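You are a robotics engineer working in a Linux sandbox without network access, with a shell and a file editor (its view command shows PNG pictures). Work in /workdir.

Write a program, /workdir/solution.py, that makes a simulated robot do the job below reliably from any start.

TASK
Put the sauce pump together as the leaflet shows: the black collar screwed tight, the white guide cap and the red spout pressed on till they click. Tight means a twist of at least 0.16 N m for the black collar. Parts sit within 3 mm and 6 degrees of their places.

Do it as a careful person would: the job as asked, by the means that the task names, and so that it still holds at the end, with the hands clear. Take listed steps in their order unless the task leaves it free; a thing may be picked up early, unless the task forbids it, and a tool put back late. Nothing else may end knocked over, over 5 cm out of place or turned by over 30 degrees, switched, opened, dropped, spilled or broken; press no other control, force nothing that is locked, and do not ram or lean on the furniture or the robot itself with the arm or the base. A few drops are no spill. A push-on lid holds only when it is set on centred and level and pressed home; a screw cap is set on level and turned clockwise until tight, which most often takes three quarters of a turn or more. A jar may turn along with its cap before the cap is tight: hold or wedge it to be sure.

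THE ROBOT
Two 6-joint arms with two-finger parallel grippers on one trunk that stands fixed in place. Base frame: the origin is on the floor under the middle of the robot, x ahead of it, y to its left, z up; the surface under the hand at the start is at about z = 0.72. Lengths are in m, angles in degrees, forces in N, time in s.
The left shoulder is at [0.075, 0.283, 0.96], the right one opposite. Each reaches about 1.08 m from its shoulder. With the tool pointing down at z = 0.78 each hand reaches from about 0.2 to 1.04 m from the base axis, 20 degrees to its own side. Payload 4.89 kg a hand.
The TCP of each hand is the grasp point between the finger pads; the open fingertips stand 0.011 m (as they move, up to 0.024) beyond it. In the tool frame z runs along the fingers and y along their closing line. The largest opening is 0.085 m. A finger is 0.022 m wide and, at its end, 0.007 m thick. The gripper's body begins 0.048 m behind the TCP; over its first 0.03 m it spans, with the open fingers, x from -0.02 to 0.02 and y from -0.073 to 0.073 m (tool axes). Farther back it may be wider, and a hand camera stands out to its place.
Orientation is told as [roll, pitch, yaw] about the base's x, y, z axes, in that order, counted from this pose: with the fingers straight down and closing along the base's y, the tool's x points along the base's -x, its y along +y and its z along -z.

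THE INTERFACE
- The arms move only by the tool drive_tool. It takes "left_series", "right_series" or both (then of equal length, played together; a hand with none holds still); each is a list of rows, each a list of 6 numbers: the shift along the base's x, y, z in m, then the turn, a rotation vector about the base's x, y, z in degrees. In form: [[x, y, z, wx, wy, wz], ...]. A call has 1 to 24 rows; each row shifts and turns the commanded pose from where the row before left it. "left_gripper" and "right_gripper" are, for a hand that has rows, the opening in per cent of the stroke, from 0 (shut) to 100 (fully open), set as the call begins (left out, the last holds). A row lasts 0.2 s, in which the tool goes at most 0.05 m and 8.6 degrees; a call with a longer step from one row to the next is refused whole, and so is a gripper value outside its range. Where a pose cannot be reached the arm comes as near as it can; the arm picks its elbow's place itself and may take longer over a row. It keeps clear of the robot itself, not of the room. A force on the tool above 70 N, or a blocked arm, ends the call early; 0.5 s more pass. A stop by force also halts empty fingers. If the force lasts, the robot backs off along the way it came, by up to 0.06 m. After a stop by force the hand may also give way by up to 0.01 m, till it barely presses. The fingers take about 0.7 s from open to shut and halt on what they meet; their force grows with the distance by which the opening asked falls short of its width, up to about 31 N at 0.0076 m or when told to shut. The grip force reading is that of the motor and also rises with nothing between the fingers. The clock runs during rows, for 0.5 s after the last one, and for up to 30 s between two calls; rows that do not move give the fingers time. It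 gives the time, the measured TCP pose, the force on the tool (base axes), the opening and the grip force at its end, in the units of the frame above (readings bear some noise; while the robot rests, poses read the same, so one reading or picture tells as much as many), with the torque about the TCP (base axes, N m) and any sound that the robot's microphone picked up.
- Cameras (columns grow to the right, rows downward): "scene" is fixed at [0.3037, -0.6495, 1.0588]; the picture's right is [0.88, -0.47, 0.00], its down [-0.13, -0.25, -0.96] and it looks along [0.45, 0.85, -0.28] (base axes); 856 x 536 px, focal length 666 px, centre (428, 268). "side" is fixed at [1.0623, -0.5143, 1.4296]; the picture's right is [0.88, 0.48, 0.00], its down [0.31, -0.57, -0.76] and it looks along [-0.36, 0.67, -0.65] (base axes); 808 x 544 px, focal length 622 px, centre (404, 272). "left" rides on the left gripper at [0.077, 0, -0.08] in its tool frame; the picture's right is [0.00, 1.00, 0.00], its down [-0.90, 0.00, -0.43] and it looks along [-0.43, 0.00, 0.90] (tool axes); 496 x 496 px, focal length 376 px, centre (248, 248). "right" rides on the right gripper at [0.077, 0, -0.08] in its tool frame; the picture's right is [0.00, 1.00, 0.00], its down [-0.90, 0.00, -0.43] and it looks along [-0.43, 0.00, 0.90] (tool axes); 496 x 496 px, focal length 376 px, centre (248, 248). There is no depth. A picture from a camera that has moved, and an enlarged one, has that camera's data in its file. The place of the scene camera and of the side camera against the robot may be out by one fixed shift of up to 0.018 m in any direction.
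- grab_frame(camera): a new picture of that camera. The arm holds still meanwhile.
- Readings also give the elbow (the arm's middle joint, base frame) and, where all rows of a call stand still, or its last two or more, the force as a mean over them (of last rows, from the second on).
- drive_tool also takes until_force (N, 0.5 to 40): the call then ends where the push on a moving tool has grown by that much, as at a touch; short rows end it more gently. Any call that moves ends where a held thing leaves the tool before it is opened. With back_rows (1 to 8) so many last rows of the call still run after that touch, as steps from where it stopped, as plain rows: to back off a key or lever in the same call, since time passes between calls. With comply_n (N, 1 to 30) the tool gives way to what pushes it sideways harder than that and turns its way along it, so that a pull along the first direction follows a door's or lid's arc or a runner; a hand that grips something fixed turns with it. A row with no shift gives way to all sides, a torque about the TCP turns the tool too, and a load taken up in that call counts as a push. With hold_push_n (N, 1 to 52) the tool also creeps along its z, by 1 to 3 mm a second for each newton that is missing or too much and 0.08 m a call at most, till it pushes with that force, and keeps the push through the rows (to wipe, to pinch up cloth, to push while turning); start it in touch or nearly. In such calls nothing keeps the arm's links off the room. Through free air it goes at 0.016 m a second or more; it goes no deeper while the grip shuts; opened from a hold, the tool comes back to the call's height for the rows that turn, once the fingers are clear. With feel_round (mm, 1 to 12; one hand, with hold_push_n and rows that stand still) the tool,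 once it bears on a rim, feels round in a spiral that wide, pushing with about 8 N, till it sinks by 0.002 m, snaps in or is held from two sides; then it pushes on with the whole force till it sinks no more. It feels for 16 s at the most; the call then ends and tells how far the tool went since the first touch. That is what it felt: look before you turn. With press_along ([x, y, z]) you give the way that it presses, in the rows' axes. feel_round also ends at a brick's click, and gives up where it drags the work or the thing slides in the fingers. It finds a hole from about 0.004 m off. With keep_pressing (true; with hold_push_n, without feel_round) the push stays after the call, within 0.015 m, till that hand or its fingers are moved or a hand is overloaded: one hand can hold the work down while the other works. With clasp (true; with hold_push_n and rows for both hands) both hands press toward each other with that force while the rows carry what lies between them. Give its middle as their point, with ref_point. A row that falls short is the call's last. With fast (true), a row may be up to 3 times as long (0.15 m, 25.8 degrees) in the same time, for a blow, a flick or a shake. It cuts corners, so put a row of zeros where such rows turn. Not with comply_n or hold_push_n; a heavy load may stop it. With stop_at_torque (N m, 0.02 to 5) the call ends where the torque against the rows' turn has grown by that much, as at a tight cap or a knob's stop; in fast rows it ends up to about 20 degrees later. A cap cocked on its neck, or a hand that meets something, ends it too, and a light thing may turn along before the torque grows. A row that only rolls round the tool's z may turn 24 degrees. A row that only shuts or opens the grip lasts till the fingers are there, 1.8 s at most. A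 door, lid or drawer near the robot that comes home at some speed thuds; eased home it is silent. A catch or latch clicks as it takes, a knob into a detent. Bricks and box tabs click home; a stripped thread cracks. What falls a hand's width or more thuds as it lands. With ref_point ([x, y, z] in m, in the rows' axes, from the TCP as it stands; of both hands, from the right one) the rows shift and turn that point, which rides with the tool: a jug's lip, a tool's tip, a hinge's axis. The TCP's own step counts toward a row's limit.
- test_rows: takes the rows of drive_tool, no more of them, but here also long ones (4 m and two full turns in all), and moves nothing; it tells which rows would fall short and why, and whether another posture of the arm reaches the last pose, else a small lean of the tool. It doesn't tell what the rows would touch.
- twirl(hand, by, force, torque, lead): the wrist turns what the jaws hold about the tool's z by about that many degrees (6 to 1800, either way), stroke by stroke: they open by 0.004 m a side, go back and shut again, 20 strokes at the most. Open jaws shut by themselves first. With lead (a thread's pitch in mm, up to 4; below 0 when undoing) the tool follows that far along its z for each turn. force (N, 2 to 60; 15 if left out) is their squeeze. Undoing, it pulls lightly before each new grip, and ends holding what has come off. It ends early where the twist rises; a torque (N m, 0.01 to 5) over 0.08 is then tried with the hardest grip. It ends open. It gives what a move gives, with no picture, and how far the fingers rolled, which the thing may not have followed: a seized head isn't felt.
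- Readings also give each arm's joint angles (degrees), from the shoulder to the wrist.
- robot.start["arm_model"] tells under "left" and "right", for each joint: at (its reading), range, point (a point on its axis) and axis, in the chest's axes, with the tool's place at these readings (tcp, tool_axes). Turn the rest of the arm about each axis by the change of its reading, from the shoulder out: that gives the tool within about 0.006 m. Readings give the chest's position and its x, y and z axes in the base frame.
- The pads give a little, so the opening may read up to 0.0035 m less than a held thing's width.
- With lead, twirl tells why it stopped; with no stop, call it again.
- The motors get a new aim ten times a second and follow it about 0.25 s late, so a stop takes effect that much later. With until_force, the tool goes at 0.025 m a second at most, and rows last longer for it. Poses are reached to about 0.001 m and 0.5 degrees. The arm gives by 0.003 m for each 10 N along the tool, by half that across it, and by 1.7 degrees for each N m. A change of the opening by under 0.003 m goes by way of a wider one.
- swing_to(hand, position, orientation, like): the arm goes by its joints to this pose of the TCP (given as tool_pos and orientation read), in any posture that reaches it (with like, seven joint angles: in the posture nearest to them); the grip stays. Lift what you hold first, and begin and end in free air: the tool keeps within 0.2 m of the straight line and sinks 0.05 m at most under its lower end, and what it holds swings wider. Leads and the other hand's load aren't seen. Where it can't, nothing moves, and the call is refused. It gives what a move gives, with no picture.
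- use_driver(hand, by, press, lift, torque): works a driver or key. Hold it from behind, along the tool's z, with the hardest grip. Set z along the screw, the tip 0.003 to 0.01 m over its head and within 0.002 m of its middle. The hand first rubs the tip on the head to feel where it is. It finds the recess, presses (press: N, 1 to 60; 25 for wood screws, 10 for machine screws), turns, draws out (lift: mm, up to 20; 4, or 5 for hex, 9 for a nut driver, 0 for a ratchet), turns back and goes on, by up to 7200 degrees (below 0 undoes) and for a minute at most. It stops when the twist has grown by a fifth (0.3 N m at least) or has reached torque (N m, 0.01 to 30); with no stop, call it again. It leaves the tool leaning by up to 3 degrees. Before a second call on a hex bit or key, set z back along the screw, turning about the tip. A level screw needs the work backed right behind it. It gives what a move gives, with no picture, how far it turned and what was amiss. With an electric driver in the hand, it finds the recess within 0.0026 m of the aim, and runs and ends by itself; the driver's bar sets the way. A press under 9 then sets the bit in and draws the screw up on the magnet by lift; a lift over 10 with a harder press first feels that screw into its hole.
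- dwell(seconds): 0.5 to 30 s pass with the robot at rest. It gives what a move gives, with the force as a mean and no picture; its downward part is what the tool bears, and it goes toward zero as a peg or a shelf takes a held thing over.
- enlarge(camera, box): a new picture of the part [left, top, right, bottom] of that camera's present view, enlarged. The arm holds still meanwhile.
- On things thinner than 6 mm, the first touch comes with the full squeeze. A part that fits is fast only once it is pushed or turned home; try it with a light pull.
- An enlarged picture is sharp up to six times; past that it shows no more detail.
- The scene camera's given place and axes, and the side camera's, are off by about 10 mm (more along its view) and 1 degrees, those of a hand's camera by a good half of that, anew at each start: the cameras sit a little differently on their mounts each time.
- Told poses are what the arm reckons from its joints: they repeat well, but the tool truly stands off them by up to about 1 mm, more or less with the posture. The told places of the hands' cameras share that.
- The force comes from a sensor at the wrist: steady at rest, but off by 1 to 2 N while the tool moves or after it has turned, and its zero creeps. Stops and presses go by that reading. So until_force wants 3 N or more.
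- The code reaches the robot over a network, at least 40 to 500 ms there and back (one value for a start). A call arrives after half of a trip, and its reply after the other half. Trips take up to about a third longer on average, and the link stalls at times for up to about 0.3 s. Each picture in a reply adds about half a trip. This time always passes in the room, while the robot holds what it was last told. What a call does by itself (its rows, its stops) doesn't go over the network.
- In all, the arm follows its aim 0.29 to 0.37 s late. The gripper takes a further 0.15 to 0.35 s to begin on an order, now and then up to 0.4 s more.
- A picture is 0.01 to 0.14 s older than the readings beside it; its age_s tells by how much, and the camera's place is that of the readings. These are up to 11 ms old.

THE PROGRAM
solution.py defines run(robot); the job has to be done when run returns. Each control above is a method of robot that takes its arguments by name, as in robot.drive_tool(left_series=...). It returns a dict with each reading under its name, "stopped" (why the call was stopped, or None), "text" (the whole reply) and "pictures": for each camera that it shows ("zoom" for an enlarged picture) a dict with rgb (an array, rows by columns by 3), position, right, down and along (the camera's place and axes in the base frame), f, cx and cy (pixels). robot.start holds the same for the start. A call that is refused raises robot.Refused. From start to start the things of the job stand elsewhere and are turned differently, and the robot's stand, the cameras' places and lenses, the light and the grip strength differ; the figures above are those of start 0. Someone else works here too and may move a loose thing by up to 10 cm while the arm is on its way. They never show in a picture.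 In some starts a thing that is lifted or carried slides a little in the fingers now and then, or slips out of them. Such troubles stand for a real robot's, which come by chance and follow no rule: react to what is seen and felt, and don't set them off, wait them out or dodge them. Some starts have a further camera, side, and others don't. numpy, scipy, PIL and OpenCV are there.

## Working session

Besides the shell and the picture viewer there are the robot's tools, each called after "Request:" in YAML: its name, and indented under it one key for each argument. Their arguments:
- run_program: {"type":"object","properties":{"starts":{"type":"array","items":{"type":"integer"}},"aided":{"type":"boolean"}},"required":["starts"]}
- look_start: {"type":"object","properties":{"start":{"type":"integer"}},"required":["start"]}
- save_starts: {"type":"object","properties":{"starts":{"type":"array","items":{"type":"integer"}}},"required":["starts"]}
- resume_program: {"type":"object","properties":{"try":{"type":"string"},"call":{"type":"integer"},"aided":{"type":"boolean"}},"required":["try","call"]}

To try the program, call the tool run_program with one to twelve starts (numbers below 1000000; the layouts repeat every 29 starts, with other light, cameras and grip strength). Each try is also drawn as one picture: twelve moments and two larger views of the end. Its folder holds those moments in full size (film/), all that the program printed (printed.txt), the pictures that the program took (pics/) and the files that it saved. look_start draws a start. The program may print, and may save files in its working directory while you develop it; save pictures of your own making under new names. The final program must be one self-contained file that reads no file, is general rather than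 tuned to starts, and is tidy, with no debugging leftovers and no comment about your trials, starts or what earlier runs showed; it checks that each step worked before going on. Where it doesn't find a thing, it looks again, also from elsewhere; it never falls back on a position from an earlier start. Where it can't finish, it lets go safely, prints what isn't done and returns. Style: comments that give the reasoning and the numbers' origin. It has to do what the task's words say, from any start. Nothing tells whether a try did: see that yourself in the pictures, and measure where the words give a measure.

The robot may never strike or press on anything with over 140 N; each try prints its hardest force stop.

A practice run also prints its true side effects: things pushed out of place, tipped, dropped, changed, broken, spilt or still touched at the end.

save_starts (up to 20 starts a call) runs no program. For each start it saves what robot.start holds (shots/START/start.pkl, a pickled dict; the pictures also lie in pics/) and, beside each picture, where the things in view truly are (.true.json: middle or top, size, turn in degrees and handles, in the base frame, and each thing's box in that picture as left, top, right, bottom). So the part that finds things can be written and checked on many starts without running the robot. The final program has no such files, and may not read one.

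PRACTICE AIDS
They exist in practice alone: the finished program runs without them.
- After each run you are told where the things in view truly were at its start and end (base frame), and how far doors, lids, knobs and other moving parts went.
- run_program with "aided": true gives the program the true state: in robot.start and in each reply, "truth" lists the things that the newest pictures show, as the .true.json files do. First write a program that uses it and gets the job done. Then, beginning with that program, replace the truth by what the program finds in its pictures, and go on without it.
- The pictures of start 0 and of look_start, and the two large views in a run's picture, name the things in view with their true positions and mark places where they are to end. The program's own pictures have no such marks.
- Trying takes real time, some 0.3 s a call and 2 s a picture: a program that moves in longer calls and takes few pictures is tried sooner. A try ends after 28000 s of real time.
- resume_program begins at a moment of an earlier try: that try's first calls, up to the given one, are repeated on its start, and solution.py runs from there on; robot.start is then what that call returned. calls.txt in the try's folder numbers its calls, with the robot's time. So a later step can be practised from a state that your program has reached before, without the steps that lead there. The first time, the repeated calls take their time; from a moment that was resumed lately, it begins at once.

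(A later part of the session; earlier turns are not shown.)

```bash
cd /workdir; cat src/a_base.py src/b_solids.py src/c_views.py
```

```text
import contextlib
from typing import NamedTuple

import cv2
import numpy as np
from scipy import ndimage
from scipy.spatial.transform import Rotation

UP = np.array([0.0, 0.0, 1.0])
TOOL_DOWN = np.diag([-1.0, 1.0, -1.0])      # the tool's axes at orientation [0, 0, 0]


# ---------------------------------------------------------------- geometry

def unit(v):
    v = np.asarray(v, float)
    return v / np.maximum(np.linalg.norm(v, axis=-1, keepdims=True), 1e-12)


def turn(axis, degrees):
    return Rotation.from_rotvec(unit(axis) * np.radians(degrees)).as_matrix()


def heading(degrees):
    return np.array([np.cos(np.radians(degrees)), np.sin(np.radians(degrees)), 0.0])


def bearing(v):
    return float(np.degrees(np.arctan2(v[1], v[0])))


def angle_between(a, b):
    return float(np.degrees(np.arccos(np.clip(unit(a) @ unit(b), -1, 1))))


def wrap(degrees, period=360.0):
    return (degrees + period / 2) % period - period / 2


def align(a, b):
    """The least rotation that takes direction a to direction b."""
    axis = np.cross(a, b)
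    if np.linalg.norm(axis) < 1e-9:
        axis = np.cross(a, [1.0, 0.01, 0.0])
    return turn(axis, angle_between(a, b))


def frame(rotation=np.eye(3), origin=(0, 0, 0)):
    pose = np.eye(4)
    pose[:3, :3], pose[:3, 3] = rotation, origin
    return pose


def inverse(pose):
    return frame(pose[:3, :3].T, -pose[:3, :3].T @ pose[:3, 3])


def apply(pose, points):
    return np.asarray(points, float) @ pose[:3, :3].T + pose[:3, 3]


def shifted(pose, shift):
    return frame(pose[:3, :3], pose[:3, 3] + shift)


def nudged(pose, step):
    """The pose shifted by step[:3] and turned by step[3:] (radians), both in its own axes."""
    return pose @ frame(Rotation.from_rotvec(step[3:]).as_matrix(), step[:3])


def difference(a, b):
    """The row (shift, rotation vector in degrees) that leads from pose a to pose b."""
    spin = Rotation.from_matrix(b[:3, :3] @ a[:3, :3].T).as_rotvec(degrees=True)
    return np.r_[b[:3, 3] - a[:3, 3], spin]


# ---------------------------------------------------------------- the arms

class Kinematics:
    """Forward and inverse kinematics of one arm, from robot.start["arm_model"]."""

    JOINTS = [0, 1, 3, 4, 5, 6]             # the third of the seven readings is a dummy

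    def __init__(self, start, hand):
        model = start["arm_model"][hand]
        chest = frame(np.array(start["chest axes"]).T, start["chest position"])
        self.home = np.array(model["at"])[self.JOINTS]
        self.range = np.array(model["range"])[self.JOINTS]
        self.points = apply(chest, model["point"])[self.JOINTS]
        self.axes = unit(np.array(model["axis"]) @ chest[:3, :3].T)[self.JOINTS]
        self.tool = chest @ frame(Rotation.from_matrix(np.array(model["tool_axes"]).T).as_matrix(),
                                  model["tcp"])
        p, a = self.points, self.axes
        self.base = p[0]
        wrist = p[5] + a[5] * ((p[4] - p[5]) @ a[5])        # where the last two axes cross
        self.hand_length = np.linalg.norm(wrist - self.tool[:3, 3])
        self.wrist_length = (wrist - p[4]) @ a[4]
        self.offset = (wrist - self.base) @ a[1]
        self.links = [self._in_plane(p[2] - p[1], a[1]), self._in_plane(p[3] - p[2], a[1])]

    @staticmethod
    def _in_plane(v, normal):
        return v - normal * (v @ normal)

    @staticmethod
    def _angle(a, b, axis):
        """Signed angles in degrees from a to b about axis (all broadcast)."""
        along = np.sum(a * axis, -1) * np.sum(b * axis, -1)
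        return np.degrees(np.arctan2(np.sum(np.cross(a, b) * axis, -1), np.sum(a * b, -1) - along))

    def link_poses(self, q):
        """How each link has moved from the start, for joint sets q (n by 6): n by 6 by 4 by 4."""
        q = np.atleast_2d(q)
        moved, out = np.tile(np.eye(4), (len(q), 1, 1)), []
        for j in range(6):
            step = np.tile(np.eye(4), (len(q), 1, 1))
            step[:, :3, :3] = Rotation.from_rotvec(
                np.radians(q[:, j] - self.home[j])[:, None] * self.axes[j]).as_matrix()
            step[:, :3, 3] = self.points[j] - step[:, :3, :3] @ self.points[j]
            moved = moved @ step
            out.append(moved)
        return np.stack(out, 1)

    def forward(self, q):
        return self.link_poses(q)[:, 5] @ self.tool

    def solve(self, poses):
        """Joints (n by 6, NaN where out of reach) for tool poses, in the start's kind of posture."""
        poses = np.asarray(poses).reshape(-1, 4, 4)
        a, z = self.axes, poses[:, :3, 2]
        wrist = poses[:, :3, 3] - self.hand_length * z
        reach = wrist - self.base
        with np.errstate(invalid="ignore"):
            azimuth = (np.arctan2(reach[:, 1], reach[:, 0])
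                       - np.arcsin(self.offset / np.hypot(reach[:, 0], reach[:, 1])))
            out = np.stack([np.cos(azimuth), np.sin(azimuth), 0 * azimuth], 1)
            side = np.cross(UP, out)
            axis5 = unit(np.cross(z, side)) * np.sign(np.cross(self.tool[:3, 2], a[1]) @ a[4])
            span = wrist - self.wrist_length * axis5 - self.base
            r, h = np.sum(span * out, 1), span[:, 2]
            upper, fore = (np.linalg.norm(link) for link in self.links)
            bend = np.arccos((r * r + h * h - upper ** 2 - fore ** 2) / (2 * upper * fore))
            lean = np.arctan2(r, h) - np.arctan2(fore * np.sin(bend), upper + fore * np.cos(bend))
        change = np.zeros((len(poses), 6))
        change[:, 0] = self._angle(a[1], side, a[0])
        change[:, 1] = np.degrees(lean) - self._angle(UP, self.links[0], a[1])
        change[:, 2] = np.degrees(bend) - self._angle(self.links[0], self.links[1], a[1])
        pitch = self._angle(UP, axis5, side) - self._angle(UP, a[4], a[1])
        change[:, 3] = (pitch - change[:, 1] - change[:, 2]) * np.sign(a[3] @ a[1])
        change[:, 4] = self._angle(side, z, axis5) - self._angle(a[1], self.tool[:3, 2], a[4])
        change[:, 5] = ((self._angle(axis5, poses[:, :3, 0], z) - self._angle(a[4], self.tool[:3, 0], self.tool[:3, 2]))
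                        * np.sign(a[5] @ self.tool[:3, 2]))
        middle = self.range.mean(1)
        return middle + wrap(self.home + change - middle)

    def margin(self, q):
        """Degrees left to the nearest joint limit or singular posture; negative if there are none."""
        q = np.atleast_2d(q)
        room = np.minimum(q - self.range[:, 0], self.range[:, 1] - q).min(1)
        # The arm is singular with its elbow or its wrist straight, and meets itself if they fold too far.
        room = np.minimum(room, np.minimum(q[:, 2:5] - (8, 10, 15), (158, 273, 143) - q[:, 2:5]).min(1))
        return np.nan_to_num(room, nan=-1.0)


# ---------------------------------------------------------------- shapes

class Tube:
    """A tube or cylinder about the z axis of its own frame."""

    def __init__(self, radius, z0, z1, bore=0.0, at=np.eye(4)):
        self.radius, self.z0, self.z1, self.bore, self.at = radius, z0, z1, bore, at
        self.middle = apply(at, [0, 0, (z0 + z1) / 2])
        self.extent = np.hypot(radius, (z1 - z0) / 2)

    def distance(self, points):
        p = apply(inverse(self.at), points)
        r = np.hypot(p[..., 0], p[..., 1])
        across = np.maximum(r - self.radius, self.bore - r) if self.bore else r - self.radius
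        along = np.maximum(self.z0 - p[..., 2], p[..., 2] - self.z1)
        return np.hypot(np.maximum(across, 0), np.maximum(along, 0)) + np.minimum(np.maximum(across, along), 0)

    def hides(self, points, eye, grow):
        p = apply(inverse(self.at), points)
        ray = apply(inverse(self.at), eye) - p + 1e-12
        t = np.sort([(self.z0 - grow - p[:, 2]) / ray[:, 2], (self.z1 + grow - p[:, 2]) / ray[:, 2]], 0)
        t0, t1 = np.maximum(t[0], 0), np.minimum(t[1], 1)
        nearest = np.clip(-np.sum(p[:, :2] * ray[:, :2], 1) / np.sum(ray[:, :2] ** 2, 1), t0, t1)
        r0, r1, least = (np.linalg.norm(p[:, :2] + s[:, None] * ray[:, :2], axis=1) for s in (t0, t1, nearest))
        return (t0 < t1) & (least < self.radius + grow) & (np.maximum(r0, r1) > (self.bore - grow) * (self.bore > 0))

    def corners(self):
        return apply(self.at, np.vstack([circle(self.radius, z, 24)[0] for z in (self.z0, self.z1)]))


class Box:
    """A box between two corners in its own frame."""

    def __init__(self, low, high, at=np.eye(4)):
        self.half = np.abs(np.subtract(high, low)) / 2
        self.at = at @ frame(origin=np.add(low, high) / 2)
        self.middle, self.extent = self.at[:3, 3], np.linalg.norm(self.half)

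    def distance(self, points):
        d = np.abs(apply(inverse(self.at), points)) - self.half
        return np.linalg.norm(np.maximum(d, 0), axis=-1) + np.minimum(d.max(-1), 0)

    def hides(self, points, eye, grow):
        p = apply(inverse(self.at), points)
        ray = apply(inverse(self.at), eye) - p + 1e-12
        t = np.sort([(-self.half - grow - p) / ray, (self.half + grow - p) / ray], 0)
        return np.maximum(t[0].max(1), 0) < np.minimum(t[1].min(1), 1)

    def corners(self):
        return apply(self.at, (np.indices((2, 2, 2)).reshape(3, 8).T * 2 - 1) * self.half)


def circle(radius, z, count, centre=(0, 0)):
    """Points and tangents of a level circle."""
    a = (np.arange(count) + 0.5) * 2 * np.pi / count
    return (np.c_[centre[0] + radius * np.cos(a), centre[1] + radius * np.sin(a), np.full(count, z)],
            np.c_[-np.sin(a), np.cos(a), np.zeros(count)])


def segment(a, b, count):
    a, b = np.asarray(a, float), np.asarray(b, float)
    return a + np.outer((np.arange(count) + 0.5) / count, b - a), np.tile(unit(b - a), (count, 1))


def rectangle(x0, x1, y0, y1, z):
    corners = [(x0, y0, z), (x1, y0, z), (x1, y1, z), (x0, y1, z)]
    return list(zip(corners, corners[1:] + corners[:1]))


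class Shape:
    """A rigid thing: solids that take up room, and the edges that a camera sees of it.

    circles are (radius, z) or (radius, z, centre); lines are (a, b); rods are (a, b, radius) and
    show as two outlines."""

    def __init__(self, solids, circles=(), lines=(), rods=()):
        self.solids, self.circles, self.lines, self.rods = solids, circles, lines, rods
        corners = np.vstack([s.corners() for s in solids])
        self.corners = corners
        self.middle = (corners.min(0) + corners.max(0)) / 2
        self.extent = np.linalg.norm(corners - self.middle, axis=1).max()

    def distance(self, points):
        return np.min([s.distance(points) for s in self.solids], 0)

    def hides(self, points, eye, grow=0.0):
        return np.any([s.hides(points, eye, grow) for s in self.solids], 0)

    def edges(self, eye, pitch):
        """Points and tangents, about pitch apart, of the edges that can be seen from eye."""
        def count(length):
            return int(np.ceil(length / pitch))

        found = [circle(c[0], c[1], max(12, count(2 * np.pi * c[0])), *c[2:]) for c in self.circles]
        found += [segment(a, b, count(np.linalg.norm(np.subtract(a, b)))) for a, b in self.lines]
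        for a, b, radius in self.rods:
            axis = unit(np.subtract(b, a))
            out = eye - a - axis * ((eye - a) @ axis)
            sine = radius / np.linalg.norm(out)
            for side in (-1, 1) if sine < 0.9 else ():
                shift = radius * (sine * unit(out) + side * np.sqrt(1 - sine ** 2) * np.cross(axis, unit(out)))
                found.append(segment(a + shift, b + shift, count(np.linalg.norm(np.subtract(a, b)))))
        points, tangents = (np.vstack(part) for part in zip(*found))
        seen = ~self.hides(points, eye, -0.0003)
        return points[seen], tangents[seen]


class Ball(Shape):
    def __init__(self, radius):
        super().__init__([Tube(0.94 * radius, 0.06 * radius, 1.94 * radius)])
        self.radius = radius

    def edges(self, eye, pitch):
        points, tangents = circle(self.radius, 0, max(16, int(2 * np.pi * self.radius / pitch)))
        facing = align(UP, eye - self.middle).T
        return points @ facing + self.middle, tangents @ facing


# ---------------------------------------------------------------- pictures

# The hand cameras' nominal place in the tool frame: its columns are right, down and along.
MOUNT = frame(np.array([[0, 1, 0], [-0.9026, 0, -0.4305], [-0.4305, 0, 0.9026]]).T, [0.077, 0, -0.08])
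PICTURE, FOCAL = 496, 376.0


def look_up(image, uv):
    """The image's values at pixel places uv (any shape by 2); zero outside of it."""
    flat = (uv.reshape(-1, 2) - 0.5).astype(np.float32)
    padded = np.resize(flat, (-(-len(flat) // 1024) or 1, 1024, 2))
    values = cv2.remap(image, padded, None, cv2.INTER_LINEAR)
    return values.reshape(-1, *image.shape[2:])[:len(flat)].reshape(uv.shape[:-1] + image.shape[2:])


class Camera:
    """A hand camera with its tool at some pose, and what on the hand stands in its way."""

    def __init__(self, tool, mount, blockers, f=FOCAL, centre=(PICTURE / 2, PICTURE / 2), size=(PICTURE, PICTURE)):
        self.tool, self.pose = tool, tool @ mount
        self.eye = self.pose[:3, 3]
        self.f, self.centre, self.size = f, np.array(centre), np.array(size)
        self.blockers = [(shape, tool @ at) for shape, at in blockers]

    def project(self, points):
        p = apply(inverse(self.pose), points)
        return self.centre + self.f * p[..., :2] / np.maximum(p[..., 2:], 1e-3)

    def scale(self, point):
        """Pixels to the metre at this point."""
        return self.f / max((point - self.eye) @ self.pose[:3, 2], 0.02)

    def sees(self, points, others=(), border=3):
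        """Which points lie in the picture and behind none of the others, (shape, pose) each."""
        uv = self.project(points)
        seen = np.all((uv > border) & (uv < self.size - border), -1)
        ways = unit(points - self.eye)
        for grow, things in ((0.002, self.blockers), (-0.0003, others)):
            for shape, pose in things:
                middle = apply(pose, shape.middle) - self.eye
                near = seen & (middle @ middle - (ways @ middle) ** 2 < (shape.extent + 0.002) ** 2)
                if near.any():
                    back = inverse(pose)
                    seen[near] = ~shape.hides(apply(back, points[near]), apply(back, self.eye), grow)
        return seen

    def outline(self, shape, pose, pixels, others=()):
        """A shape's visible edge points, some pixels apart: in its frame, and their picture normals."""
        pitch = pixels / self.scale(apply(pose, shape.middle))
        points, tangents = shape.edges(apply(inverse(pose), self.eye), pitch)
        way = self.project(apply(pose, points + 1e-4 * tangents)) - self.project(apply(pose, points))
        seen = self.sees(apply(pose, points), others)
        return points[seen], unit(way[seen])[:, ::-1] * [1, -1]


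class View(Camera):
    """One picture of a hand camera."""

    def __init__(self, picture, mount, blockers=()):
        axes = Rotation.from_matrix(np.array([picture[k] for k in ("right", "down", "along")]).T).as_matrix()
        self.rgb = picture["rgb"]
        super().__init__(frame(axes, picture["position"]) @ inverse(MOUNT), mount, blockers,
                         picture["f"], (picture["cx"], picture["cy"]), self.rgb.shape[1::-1])
        self.smooth = cv2.GaussianBlur(self.rgb.astype(np.float32) + 25, (0, 0), 0.9)
        self._grain = {}

    def grain(self, blur):
        """How clearly, and which way, an edge runs at each pixel: cosine and sine of twice its angle."""
        blur = round(blur * 2) / 2
        if blur not in self._grain:
            dx, dy = (cv2.Sobel(np.log(self.smooth), -1, *d, scale=1 / 8) for d in ((1, 0), (0, 1)))
            xx, yy, xy = (dx * dx).sum(2), (dy * dy).sum(2), (dx * dy).sum(2)
            field = np.dstack([xx - yy, 2 * xy]) / (xx + yy + 0.04 ** 2)[..., None]
            self._grain[blur] = cv2.GaussianBlur(field, (0, 0), blur) if blur else field
        return self._grain[blur]

    def edge_match(self, uv, normals, blur=0.0):
        """From -1 to 1: how well the picture's edges at uv agree with these normals."""
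        double = np.c_[normals[:, 0] ** 2 - normals[:, 1] ** 2, 2 * normals[:, 0] * normals[:, 1]]
        return np.sum(look_up(self.grain(blur), uv) * double, -1)

    def find_edges(self, uv, normals, reach):
        """For each point, the offset along its normal to the likeliest edge nearby, and its clearness."""
        steps = np.arange(-int(reach) - 3, int(reach) + 4)
        along = uv[:, None, None] + steps[None, :, None, None] * normals[:, None, None]
        along = along + np.array([-1.5, 0, 1.5])[:, None] * (normals[:, ::-1] * [1, -1])[:, None, None]
        colours = look_up(self.smooth, np.clip(along, 0.5, self.size - 0.5)).mean(2)
        slope = np.linalg.norm(colours[:, 2:] - colours[:, :-2], axis=2)
        before, here, after = slope[:, :-2], slope[:, 1:-1], slope[:, 2:]
        # Contrast is taken in log brightness, which makes edges alike in light and in shade.
        contrast = np.linalg.norm(np.log(colours[:, 3:-1] / colours[:, 1:-3]), axis=2) / 2
        clear = contrast ** 2 / (contrast ** 2 + 0.04 ** 2) * ((here >= before) & (here > after))
        offset = steps[2:-2] + 0.5 * (before - after) / np.minimum(before - 2 * here + after, -1e-9)
        best = np.argmax(clear * contrast ** 0.3 * np.exp(-np.clip(offset / reach, -9, 9) ** 2), 1)
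        rows = np.arange(len(uv))
        return np.clip(offset[rows, best], -reach - 2, reach + 2), clear[rows, best]


def fit_pose(shape, pose, views, freedom, reach, others=(), expected=None):
    """Moves a shape until its edges lie on those of the pictures.

    freedom holds the standard deviations of the three shifts (m) and three turns (degrees) about
    the expected pose, in the shape's axes; reach is how far (m) edges are first sought.
    Returns the pose and the share of the shape's visible edges that the pictures bear out."""
    expected = pose if expected is None else expected
    stiffness = 1 / np.maximum(np.r_[freedom[:3], np.radians(freedom[3:])], 1e-7)
    share = 0.0
    for shrink in (1, 1, 0.7, 0.5, 0.35, 0.25, 0.15, 0.1):
        slopes, offsets, weights, widths = [], [], [], []
        for view in views:
            points, normals = view.outline(shape, pose, 4, others)
            if len(points) < 4:
                continue
            uv = view.project(apply(pose, points))
            pixels = max(reach * shrink * view.scale(apply(pose, shape.middle)), 1.8)
            offset, clear = view.find_edges(uv, normals, pixels)
            moved = [view.project(apply(nudged(pose, step), points)) for step in np.eye(6) * 1e-5]
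            slopes.append(np.sum((np.array(moved) - uv) * normals, 2).T / 1e-5)
            offsets.append(offset)
            weights.append(clear)
            widths.append(np.full(len(uv), pixels / 2.5))
        if not slopes:
            return pose, 0.0
        slope, offset, clear, width = (np.concatenate(x) for x in (slopes, offsets, weights, widths))
        gap = inverse(pose) @ expected
        pull = np.r_[gap[:3, 3], Rotation.from_matrix(gap[:3, :3]).as_rotvec()]
        step = np.zeros(6)
        for _ in range(4):
            # Neighbouring edge points err alike, so each counts as a measurement of only 3 pixels.
            weight = clear / (1 + ((offset - slope @ step) / width) ** 2) ** 2 / np.maximum(width, 3) ** 2
            step = np.linalg.solve(slope.T @ (slope * weight[:, None]) + np.diag(stiffness ** 2),
                                   slope.T @ (offset * weight) + stiffness ** 2 * pull)
        pose = nudged(pose, step)
        share = float(np.mean(clear * (np.abs(offset - slope @ step) < np.maximum(width * 1.5, 1.2))))
    return pose, share


def lattice(step, x, y, z=0.0):
    """Shifts on a grid of this step, out to x, y and z either way."""
    ticks = [np.arange(-int(half / step + 1e-6), int(half / step + 1e-6) + 1) * step for half in (x, y, z)]
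    return np.stack(np.meshgrid(*ticks, indexing="ij"), -1).reshape(-1, 3)


def match_shifts(shape, pose, shifts, views, step, others=()):
    """How well the shape's edges match the pictures at each shift of a grid with this step."""
    total, count = np.zeros(len(shifts)), 1e-9
    for view in views:
        scale = view.scale(apply(pose, shape.middle))
        points, normals = view.outline(shape, pose, max(4, scale * shape.extent / 12), others)
        if len(points):
            blur = 0.35 * step * scale
            uv = view.project(apply(pose, points)[None] + shifts[:, None])
            total += view.edge_match(uv, normals, blur).sum(1) * np.hypot(1, blur / 2)
            count += len(points)
    return total / count


def best_apart(scores, places, apart, count):
    """Indices of the best scores whose places lie apart from each other."""
    scores, chosen = np.array(scores, float), []
    while len(chosen) < count and np.isfinite(scores).any():
        chosen.append(int(np.argmax(scores)))
        scores[np.linalg.norm(places - places[chosen[-1]], axis=1) < apart] = -np.inf
    return chosen


def match_mirror(ball, pose, shifts, view, others):
    """How well a picture correlates with a mirror ball at each shift. The ball's rim mirrors what it
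    rests on and hardly shows; its top mirrors the grey ceiling and the lamps."""
    centre = apply(pose, ball.middle)
    way, disc = unit(view.eye - centre), lattice(0.2, 1.5, 1.5)
    disc = disc[np.linalg.norm(disc, axis=1) < 1.5] @ align(UP, way).T
    disc = disc[view.sees(centre + ball.radius * (disc + way), others)]
    if len(disc) < 80:      # under half of it is in view
        return np.full(len(shifts), np.nan)
    bulge = np.sqrt(np.maximum(1 - np.sum(disc ** 2, 1), 0))
    rise = np.where(bulge > 0, 2 * bulge * (disc[:, 2] + bulge * way[2]) - way[2], -1)      # of the mirrored ray
    logs = np.log(look_up(view.smooth, np.clip(view.project(centre + ball.radius * disc + shifts[:, None]), 1, view.size - 1)))
    total = 0
    for weight, seen, expected in ((0.6, logs.min(2) - logs.max(2), np.clip(2 * rise + 0.2, 0, 1)),      # greyness
                                   (0.4, logs.min(2), np.maximum(rise, 0) ** 2)):                         # whiteness
        seen = seen - seen.mean(1, keepdims=True)
        total += weight * (seen @ unit(expected - expected.mean())) / np.sqrt(np.sum(seen ** 2 + 0.05 ** 2, 1))
    return total


def fit_ball(ball, pose, views, span, others):
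    """The pose of the ball as it rests within this span (m), and how well it matches."""
    for step in (span / 7, span / 28):
        shifts = lattice(step, 7 * step, 7 * step)
        shifts[:, 2] = level_under(pose[:3, 3] + shifts, others, 0.003) - pose[2, 3]
        matches = [match_mirror(ball, pose, shifts, view, others) for view in views]
        matches = [match for match in matches if np.isfinite(match[0])]
        if not matches:
            return pose, 0.0
        scores = np.mean(matches, 0)
        best = np.argmax(scores + 0.7 * match_shifts(ball, pose, shifts, views, step, others))
        pose = shifted(pose, shifts[best])
    return pose, float(scores[best])


def level_under(points, things, grow=0.0):
    """The height of the table at these places, or of a board or the pot's foot plate if that is there."""
    points = np.c_[points[:, :2], np.full(len(points), TABLE + PLATE / 2)]
    plates = [shape.distance(apply(inverse(pose), points)) for shape, pose in things if shape in PLATES]
    return TABLE + PLATE * (np.min(plates + [np.ones(len(points))], 0) < grow)


def fit_widely(shape, pose, views, freedom, span, others, count=3):
    """fit_pose from this pose and the likeliest few others, out to this span (m) and as far as the turns are free."""
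    if isinstance(shape, Ball) and pose[2, 3] < TABLE + 1.5 * PLATE:       # in the fingers, its rim shows well
        return [fit_ball(shape, pose, views, span, others)]
    step = span / 5
    shifts = lattice(step, span, span, min(freedom[2], span) * 2 / 3)
    angle = min(np.degrees(2.5 * step / shape.extent), 12)
    turns = [np.eye(3)] + [turn(axis, sign * angle) for axis, free in zip(np.eye(3), freedom[3:]) if free > angle / 3
                           for sign in (-1, 1)]
    starts = np.array([pose @ frame(rotation, shape.middle - rotation @ shape.middle) for rotation in turns])
    scores = np.concatenate([match_shifts(shape, start, shifts, views, step, others) for start in starts])
    starts = np.repeat(starts, len(shifts), 0)
    starts[:, :3, 3] += np.tile(shifts, (len(turns), 1))
    places = (starts[:, :3, :] @ np.c_[shape.middle + np.eye(3) * shape.extent, np.ones(3)].T).reshape(-1, 9)
    return [fit_pose(shape, start, views, freedom, max(1.3 * step, 0.0012), others, pose)
            for start in [pose, *starts[best_apart(scores, places, 4 * step, count)]]]


def pad_edges():
    """The straight edges of the wide open finger pads, in the tool frame (measured on zoomed pictures)."""
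    one = [((0.011, 0.0491, 0.005), (0.011, 0.0491, -0.025)), ((0.011, 0.0441, 0.005), (0.011, 0.0441, -0.025)),
           ((-0.011, 0.0426, 0.005), (-0.011, 0.0426, -0.025)), ((-0.005, 0.0426, 0.0113), (0.005, 0.0426, 0.0113)),
           ((0.0095, 0.0435, 0.00987), (0.0095, 0.048, 0.00987)), ((0.011, 0.0446, -0.02615), (0.011, 0.048, -0.02615))]
    return Shape([Box((0, 0, 0), (1e-3, 1e-3, 1e-3))], lines=one + [np.multiply(line, (1, -1, 1)) for line in one])


def measure_mount(pictures):
    """Where a hand camera truly sits on its tool, from pictures of its open fingers, and how sure that is."""
    views = [View(picture, MOUNT) for picture in pictures]
    for view in views:
        view.pose, view.eye = MOUNT, MOUNT[:3, 3]
    pads, shifts, fits = pad_edges(), lattice(0.002, 0.022, 0.022, 0.022), []
    for k in best_apart(match_shifts(pads, np.eye(4), shifts, views, 0.002), shifts, 0.003, 12):
        near = shifts[k] + lattice(0.0005, 0.002, 0.002, 0.002)
        start = frame(origin=near[np.argmax(match_shifts(pads, np.eye(4), near, views, 0.0005))])
        fits.append(fit_pose(pads, start, views, [0.01] * 3 + [1] * 3, 0.001))
        if fits[-1][1] > 0.9:
            break
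    pose, share = max(fits, key=lambda fit: fit[1])
    return inverse(pose) @ MOUNT, share
```

```bash
cd /workdir; cat src/d_parts.py src/e_arm.py
```

```text
# ---------------------------------------------------------------- the things
# All sizes were measured on enlarged pictures. A thing's origin is the middle of its foot, z is up
# as it is fitted, and x points from the pot's axis to the cup's seat and along the spout.

def washer(radius, height, hole, chamfer, depth):
    return Shape([Tube(radius, 0, height - depth, hole), Tube(radius, 0, height, chamfer)],
                 [(radius, height), (chamfer, height), (hole, height - depth), (radius, 0), (chamfer, 0)],
                 rods=[(UP * 0, UP * height, radius)])


def board(half_x, half_y, pegs):
    """A green board with pegs, (x, y, radius, bore, height) each."""
    return Shape([Box((-half_x, -half_y, 0), (half_x, half_y, 0.008))]
                 + [Tube(radius, 0, height, bore, frame(origin=(x, y, 0))) for x, y, radius, bore, height in pegs],
                 [(r, height, (x, y)) for x, y, radius, bore, height in pegs for r in (radius, bore) if r],
                 rectangle(-half_x, half_x, -half_y, half_y, 0.008))


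def leaflet():
    """A sheet that leans back by 30 degrees on a stand; its origin is the middle of its front edge."""
    slope = frame(turn([1, 0, 0], 60))
    return Shape([Box((-0.2105, 0, -0.003), (0.2105, 0.305, 0), slope), Box((-0.2105, 0.01, 0), (0.2105, 0.193, 0.002)),
                  Box((-0.2105, 0.15, 0), (0.2105, 0.18, 0.24))],
                 lines=[apply(slope, line) for line in rectangle(-0.2105, 0.2105, 0.001, 0.305, 0)])


TABLE = 0.72
PLATE = 0.008       # the thickness of the boards and of the pot's foot plate
SEAT = 0.1095       # how far the cup's seat lies from the pot's axis
SHAPES = {
    "leaflet": leaflet(),
    "parts board": board(0.1095, 0.1497, [(0.0656, -0.1065, 0.009, 0.006, 0.0123), (0, 0.1054, 0.0172, 0.0132, 0.018),
                                          (-0.065, 0.1053, 0.0083, 0, 0.028)]),
    "lid board": board(0.0997, 0.1497, [(0.0447, 0.0808, 0.0207, 0.0168, 0.0327)]),
    "pot": Shape([Box((-0.06, s * 0.057, 0), (0.06, s * 0.06, 0.105)) for s in (-1, 1)]
                 + [Box((s * 0.057, -0.06, 0), (s * 0.06, 0.06, 0.105)) for s in (-1, 1)]
                 + [Box((-0.068, -0.072, 0), (0.148, 0.072, 0.008)), Box((-0.066, -0.07, 0), (0.146, 0.07, 0.0095)),
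                    Tube(0.031, 0, 0.017, 0.0275, frame(origin=(SEAT, 0, 0)))],
                 [(0.031, 0.017, (SEAT, 0)), (0.0275, 0.017, (SEAT, 0))],
                 rectangle(-0.06, 0.06, -0.06, 0.06, 0.105) + rectangle(-0.057, 0.057, -0.057, 0.057, 0.105)
                 + rectangle(-0.068, 0.148, -0.072, 0.072, 0.008)
                 + [((x, y, 0.01), (x, y, 0.105)) for x in (-0.06, 0.06) for y in (-0.06, 0.06)]),
    "lid": Shape([Box((-0.062, -0.062, 0.0086), (0.062, 0.062, 0.0106)), Box((-0.056, -0.056, 0), (0.056, 0.056, 0.009)),
                  Tube(0.021, 0.01, 0.0267, 0.0166), Tube(0.021, 0.01, 0.029, 0.0178)],
                 [(0.021, 0.029), (0.0178, 0.029), (0.0166, 0.0267), (0.021, 0.0106)],
                 rectangle(-0.062, 0.062, -0.062, 0.062, 0.0106), [(UP * 0.0106, UP * 0.029, 0.021)]),
    "barrel": Shape([Tube(0.016, 0.0045, 0.125, 0.0129), Tube(0.016, 0.0045, 0.126, 0.0136), Tube(0.012, 0, 0.006),
                     Tube(0.0205, 0.102, 0.105, 0.015)],
                    [(0.016, 0.126), (0.0136, 0.126), (0.0129, 0.125), (0.0205, 0.105), (0.0205, 0.102),
                     (0.016, 0.0045), (0.016, 0.105)],
                    rods=[(UP * 0.0045, UP * 0.102, 0.016), (UP * 0.105, UP * 0.126, 0.016)]),
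    "collar": Shape([Tube(0.0262, 0, 0.017, 0.0165), Tube(0.0262, 0, 0.018, 0.0175)],
                    [(0.0261, 0.018), (0.0175, 0.018), (0.0165, 0.017), (0.0264, 0.0005), (0.0175, 0)],
                    rods=[(UP * 0, UP * 0.018, 0.0264)]),
    "ball": Ball(0.008),
    "spring": Shape([Tube(0.0117, 0.0015, 0.0817, 0.0097), Tube(0.0108, 0, 0.002, 0.0106), Tube(0.0108, 0.08, 0.0835, 0.0106)],
                    [(0.0117, 0.0014), (0.0117, 0.0819), (0.0096, 0.0815)], rods=[(UP * 0.0014, UP * 0.0819, 0.0116)]),
    "piston": Shape([Tube(0.0125, 0.002, 0.014), Tube(0.005, 0, 0.0705), Tube(0.0033, 0, 0.082)],
                    [(0.0125, 0.014), (0.0125, 0.002), (0.005, 0.014), (0.005, 0.0705), (0.0023, 0.083)],
                    rods=[(UP * 0.002, UP * 0.014, 0.0125), (UP * 0.014, UP * 0.0705, 0.005),
                          (UP * 0.0705, UP * 0.082, 0.0033)]),
    "cap": washer(0.0195, 0.013, 0.0054, 0.007, 0.0016),
    "ring": washer(0.012, 0.014, 0.0055, 0.0065, 0.001),
    "cup": Shape([Tube(0.0255, 0.0015, 0.03, 0.0224), Tube(0.024, 0, 0.003)],
                 [(0.02543, 0.03), (0.02234, 0.03), (0.0254, 0.0015), (0.0224, 0.003)],
                 rods=[(UP * 0.0015, UP * 0.03, 0.0255)]),
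    "spout": Shape([Tube(0.019, 0, 0.0224), Tube(0.015, 0, 0.0266), Box((0.02, -0.0035, 0.012), (0.112, 0.0035, 0.0185)),
                    Tube(0.004, 0, 0.015, at=frame(origin=(0.112, 0, 0)))],
                   [(0.019, 0.0224), (0.019, 0), (0.015, 0.0266)],
                   rods=[(UP * 0, UP * 0.0224, 0.0189), (np.array([0.02, 0, 0.0155]), np.array([0.108, 0, 0.0147]), 0.0048)]),
}
# What shows of the ball and of the spring when one looks down the barrel, and what share of it has
# to: midway between what the bore gives with the part and without.
SUNK = {"ball": (Shape([Tube(0.001, 0, 0.016)], [(0.008, 0.008)]), 0.5),
        "spring": (Shape([Tube(0.001, 0, 0.083)], [(radius, 0.082) for radius in (0.0119, 0.0108, 0.0098)]), 0.24)}
# The drum smoker with its handle and chimney, and 3 cm to spare, from the table's near right corner.
SMOKER = Shape([Tube(radius, 0, height, at=frame(origin=(-0.14, 1.35, 0))) for radius, height in ((0.33, 0.92), (0.27, 1.02))])
PLATES = [SHAPES[name] for name in ("parts board", "lid board", "pot")]


class Step(NamedTuple):
    """How a part is held and where it goes. Heights are those of its foot over the pot's."""
    width: float        # between the fingers
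    grips: tuple        # heights on the part at which to grip it; only the first serves for fitting it
    period: int         # degrees after which it looks the same again, 0 if it is round
    lean: int           # how far the hand may lean against its axis while fitting it
    mate: str           # what it has to line up with
    entry: float        # where it first meets the pump
    home: float         # where it belongs
    drop: float = 0     # how far it has to fall there, because the fingers cannot follow it into the barrel
    across: float = 0   # how far from the pot's axis it belongs


ROD_TIP = 0.2
STEPS = {
    "lid": Step(0.042, (0.0226,), 90, 45, "pot", 0.105, 0.0964),
    "barrel": Step(0.032, (0.117, 0.07, 0.05), 0, 15, "lid", 0.1254, 0.0235),
    "collar": Step(0.053, (0.0095,), 0, 0, "barrel", 0.1495, 0.115),
    "ball": Step(0.016, (0.008,), 0, 30, "barrel", 0.1495, 0.03, drop=0.119),
    "spring": Step(0.0235, (0.065, 0.045), 0, 15, "barrel", 0.1495, 0.0315, drop=0.071),
    "piston": Step(0.010, (0.062, 0.035), 0, 15, "barrel", 0.1495, 0.1167),
    "cap": Step(0.039, (0.0075,), 0, 15, "barrel", ROD_TIP, 0.142),
    "ring": Step(0.024, (0.0075,), 0, 15, "cap", ROD_TIP, 0.155),
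    "cup": Step(0.051, (0.021,), 0, 45, "pot", 0.017, 0.01, across=SEAT),
    "spout": Step(0.038, (0.012,), 360, 15, "cap", ROD_TIP, 0.1875),
}
# By how many degrees the tall parts are tipped when they lie. The piston lies on its head or on its rod's end too.
LYING = {"barrel": (87.4,), "spring": (90,), "piston": (90, 97.6)}
CLICKING = ("cap", "spout")
THREAD_START, THREAD_PITCH = 0.1236, 3      # the collar's height when it is set on, and mm to the turn
THREAD_TURN = 1030                          # degrees from there until it is tight
TIGHT = 0.25                                # N m: half as much again as the 0.16 asked for


def resting(name, tilt):
    """The pose of a part that rests on the level z = 0 with its middle over the origin, tipped toward x."""
    shape, tipped = SHAPES[name], turn([0, 1, 0], tilt)
    middle = tipped @ (shape.middle * UP)
    return frame(tipped, (-middle[0], 0, -(shape.corners @ tipped[2]).min()))


# ---------------------------------------------------------------- one arm

class Trouble(Exception):
    """Something did not go as it should; the step is begun again after a new look."""


class NoWay(Trouble):
    """An arm cannot get to a pose; nothing has moved."""


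class Unseen(Trouble):
    """A picture does not show a thing where it should be."""


def fingertip(opening):
    """How far the fingertips stand beyond the TCP: they swing on 57.5 mm links, from 11 mm to 24 mm."""
    return np.sqrt(0.0575 ** 2 - (opening / 2 - 0.0057) ** 2) - 0.0327


def fingers(opening):
    """The fingers as they stand in the hand camera's way: (shape, pose in the tool frame) each."""
    w, tip = opening / 2, fingertip(opening)
    finger = Shape([Box((-x, w + y0, tip - z0), (x, w + y1, tip - z1))
                    for x, y0, y1, z0, z1 in ((0.0095, 0.002, 0.006, 0.0015, 0.04), (0.008, 0.005, 0.013, 0.012, 0.04),
                                              (0.012, 0.003, 0.032, 0.035, 0.08))])
    return [(finger, frame(turn(UP, angle))) for angle in (0, 180)]


def hand_balls(opening, closing=None):
    """The hand as balls (x, y, z, radius) in the tool frame, with what it sweeps in closing."""
    closing = opening if closing is None else closing
    w, tip = opening / 2, fingertip(closing)
    half = [(x, y, tip - back, 0) for x in (-0.011, -0.004, 0.004, 0.011)
            for y in (closing / 2 + 0.002, w + 0.007) for back in (0, 0.006, 0.013, 0.022, 0.034)]
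    half += [(x, w + 0.002, tip, 0) for x in (-0.011, 0, 0.011)]
    for s in (-1, 1):
        half += [(s * 0.003, w + 0.008, tip - 0.018, 0.005), (s * 0.002, w + 0.009, tip - 0.03, 0.007),
                 (s * 0.01, w + 0.008, tip - 0.045, 0.008), (s * 0.004, w + 0.024, tip - 0.051, 0.01),
                 (s * 0.006, 0.051 + 0.2 * w, -0.07, 0.014)]
    half += [(0, 0.015, -0.068, 0.02), (0, 0.035, -0.08, 0.02), (0, 0.052 + 0.2 * w, -0.084, 0.012)]
    half += [(-0.044, 0.009, back, 0.02) for back in (-0.094, -0.114)]      # a box opposite the camera
    body = [(0, 0, -0.115, 0.043), (0, 0, -0.15, 0.045), (0, 0, -0.19, 0.05), (0, 0, -0.24, 0.06),
            (0.05, 0, -0.115, 0.025), (0.08, 0, -0.09, 0.027)]
    return np.vstack([half, np.multiply(half, (1, -1, 1, 1)), body])


def placed(poses, balls):
    """Balls given in the tool frame, at each of these tool poses."""
    centres = balls[:, :3] @ np.swapaxes(poses[..., :3, :3], -1, -2) + poses[..., None, :3, 3]
    return np.concatenate([centres, np.broadcast_to(balls[:, 3:], centres.shape[:-1] + (1,))], -1)


def between(a, b, share):
    row = difference(a, b) * share
    return frame(Rotation.from_rotvec(row[3:], degrees=True).as_matrix() @ a[:3, :3], a[:3, 3] + row[:3])


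def straight(a, b, step=0.045):
    """Poses from a (left out) to b, a row apart: at most this step and 8 degrees."""
    row = difference(a, b)
    count = int(np.ceil(max(np.linalg.norm(row[:3]) / step, np.linalg.norm(row[3:]) / 8, 0.1)))
    return [between(a, b, share) for share in np.arange(1, count + 1) / count]


class Arm:
    def __init__(self, robot, hand):
        self.robot, self.hand = robot, hand
        self.kinematics = Kinematics(robot.start, hand)
        self.mount, self.mount_share = MOUNT, 0.0
        self.load = None        # the name of the part in the fingers
        self.held = None        # and its pose in the tool frame
        self.heard = ""         # the sounds since this was last cleared
        self.note(robot.start)
        self.aim = self.pose    # the commanded pose

    def note(self, reply):
        def read(key):
            return np.array(reply[f"{self.hand}_{key}"])

        axes = Rotation.from_euler("xyz", read("orientation"), degrees=True).as_matrix() @ TOOL_DOWN
        self.pose = frame(axes, read("tool_pos"))
        self.joints = read("joint angles")[Kinematics.JOINTS]
        self.opening, self.force, self.torque = float(read("opening")), read("ft_force"), read("torque")
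        self.heard += str(reply.get("heard") or "")
        return reply

    def call(self, control, **arguments):
        try:
            return self.note(getattr(self.robot, control)(**arguments))
        except self.robot.Refused as refusal:
            self.aim = self.pose
            raise Trouble(f"{control} was refused: {refusal}") from refusal

    def follow(self, poses, opening=None, **options):
        """Goes through poses a row apart. Tells whether a stop that the options ask for came; other stops are trouble."""
        if opening is not None:
            options[f"{self.hand}_gripper"] = float(np.clip(opening / 0.085, 0, 1) * 100)
        for first in range(0, len(poses), 24):
            way = [self.aim] + poses[first:first + 24]
            options[f"{self.hand}_series"] = [difference(a, b).tolist() for a, b in zip(way, way[1:])]
            stopped = self.call("drive_tool", **options)["stopped"]
            # Rows count from the commanded pose, about which the joints stick and slip by half a
            # millimetre. Taking over only a fifth of each miss keeps that scatter out of the next move.
            miss = difference(way[-1], self.pose)
            lost = stopped or np.linalg.norm(miss[:3]) > 0.002 or np.linalg.norm(miss[3:]) > 0.5
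            self.aim = self.pose if lost else between(way[-1], self.pose, 0.2)
            if self.load and (self.opening < STEPS[self.load].width - 0.005 or "left the tool" in str(stopped)):
                name, self.load = self.load, None
                raise Trouble(f"the {name} slipped out of the fingers")
            if stopped and "as was asked" in stopped:
                return True
            if stopped:
                raise Trouble(f"the {self.hand} hand stopped: {stopped}")
        return False

    def move(self, goal, step=0.045, **options):
        return self.follow(straight(self.aim, goal, step), **options)

    def lift(self, way, step=0.015):
        self.move(shifted(self.aim, UP * way), step)

    def touch(self, goal, force=5, step=0.005, opening=None):
        """Goes slowly to the goal, and tells whether it met something on the way."""
        return self.move(goal, step, until_force=force, opening=opening)

    def open_to(self, opening):
        self.follow([self.aim], opening)

    def release(self, opening):
        self.load = None
        self.open_to(opening)

    def twirl(self, degrees):
        """Screws the held collar; tells how far the fingers rolled and whether it got tight. It ends open."""
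        self.load = None
        reply = self.call("twirl", hand=self.hand, by=degrees, force=25, torque=TIGHT, lead=THREAD_PITCH)
        self.aim = self.pose
        return abs(reply.get("fingers rolled", 0)), "torque asked for" in (reply["stopped"] or "")

    def preview(self, tool):
        """The camera as it would stand with the tool at this pose."""
        load = [(SHAPES[self.load], self.held)] if self.load else []
        return Camera(tool, self.mount, fingers(self.opening) + load)

    def look(self, around=None, margin=0.012):
        """A view of the hand's camera: all of it, or enlarged around some points."""
        blockers = fingers(self.opening)
        if around is None:
            blockers += [(SHAPES[self.load], self.held)] if self.load else []
            return View(self.robot.grab_frame(camera=self.hand)["pictures"][self.hand], self.mount, blockers)
        p = apply(inverse(self.pose @ self.mount), around)
        depth = np.maximum(p[:, 2:], 0.03)
        uv = np.clip(PICTURE / 2 + FOCAL * p[:, :2] / depth, 0, PICTURE)
        # An enlarged picture is sharp down to a sixth of the whole.
        side = int(np.clip(np.ptp(uv, axis=0).max() + 2 * FOCAL * margin / depth.mean(), PICTURE / 6 + 1, PICTURE))
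        left, top = (int(x) for x in np.clip((uv.max(0) + uv.min(0) - side) / 2, 0, PICTURE - side))
        reply = self.robot.enlarge(camera=self.hand, box=[left, top, left + side, top + side])
        return View(reply["pictures"]["zoom"], self.mount, blockers)

    def calibrate(self):
        """Finds the camera's true place on the hand from the wide open fingers; keeps the surest result."""
        half = PICTURE // 2
        mount, share = measure_mount([self.robot.enlarge(camera=self.hand, box=[left, half, left + half, PICTURE])
                                      ["pictures"]["zoom"] for left in (0, half)])
        if share > self.mount_share:
            self.mount, self.mount_share = mount, share

    def facing(self, position, lean=0, roll=0):
        """The tool pose at this position that leans away from the shoulder, with the camera rolled from that side."""
        outward = turn(UP, bearing(np.array(position) - self.kinematics.base))
        return frame(outward @ turn([0, 1, 0], -lean) @ turn(UP, roll) @ TOOL_DOWN, position)

    def joint_points(self, joints):
        """Where the shoulder, the elbow and the wrist's joints are (n by 5 by 3)."""
        moved = self.kinematics.link_poses(joints)[:, 1:]
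        return np.einsum("njab,jb->nja", moved[..., :3, :3], self.kinematics.points[1:]) + moved[..., :3, 3]

    def balls(self, poses, joints, hand):
        """The hand's balls at these tool poses, with more for the wrist and the forearm."""
        p = self.joint_points(joints)
        centres = np.stack([p[:, 2], p[:, 3], 0.25 * p[:, 1] + 0.75 * p[:, 2], 0.5 * p[:, 1] + 0.5 * p[:, 2]], 1)
        return np.concatenate([placed(poses, hand), np.dstack([centres, np.full(centres.shape[:2], 0.065)])], 1)

    def body(self, pose):
        """The arm with its tool at this pose, as a shape in the base frame for the other arm to keep clear of."""
        p = list(self.joint_points(self.kinematics.solve(pose))[0]) + [apply(pose, (0, 0, -0.01))]
        return Shape([Tube(0.08, -0.03, np.linalg.norm(b - a) + 0.03, at=frame(align(UP, b - a), a))
                      for a, b in zip(p, p[1:])] + [Tube(0.11, -0.13, -0.05, at=pose)])
```

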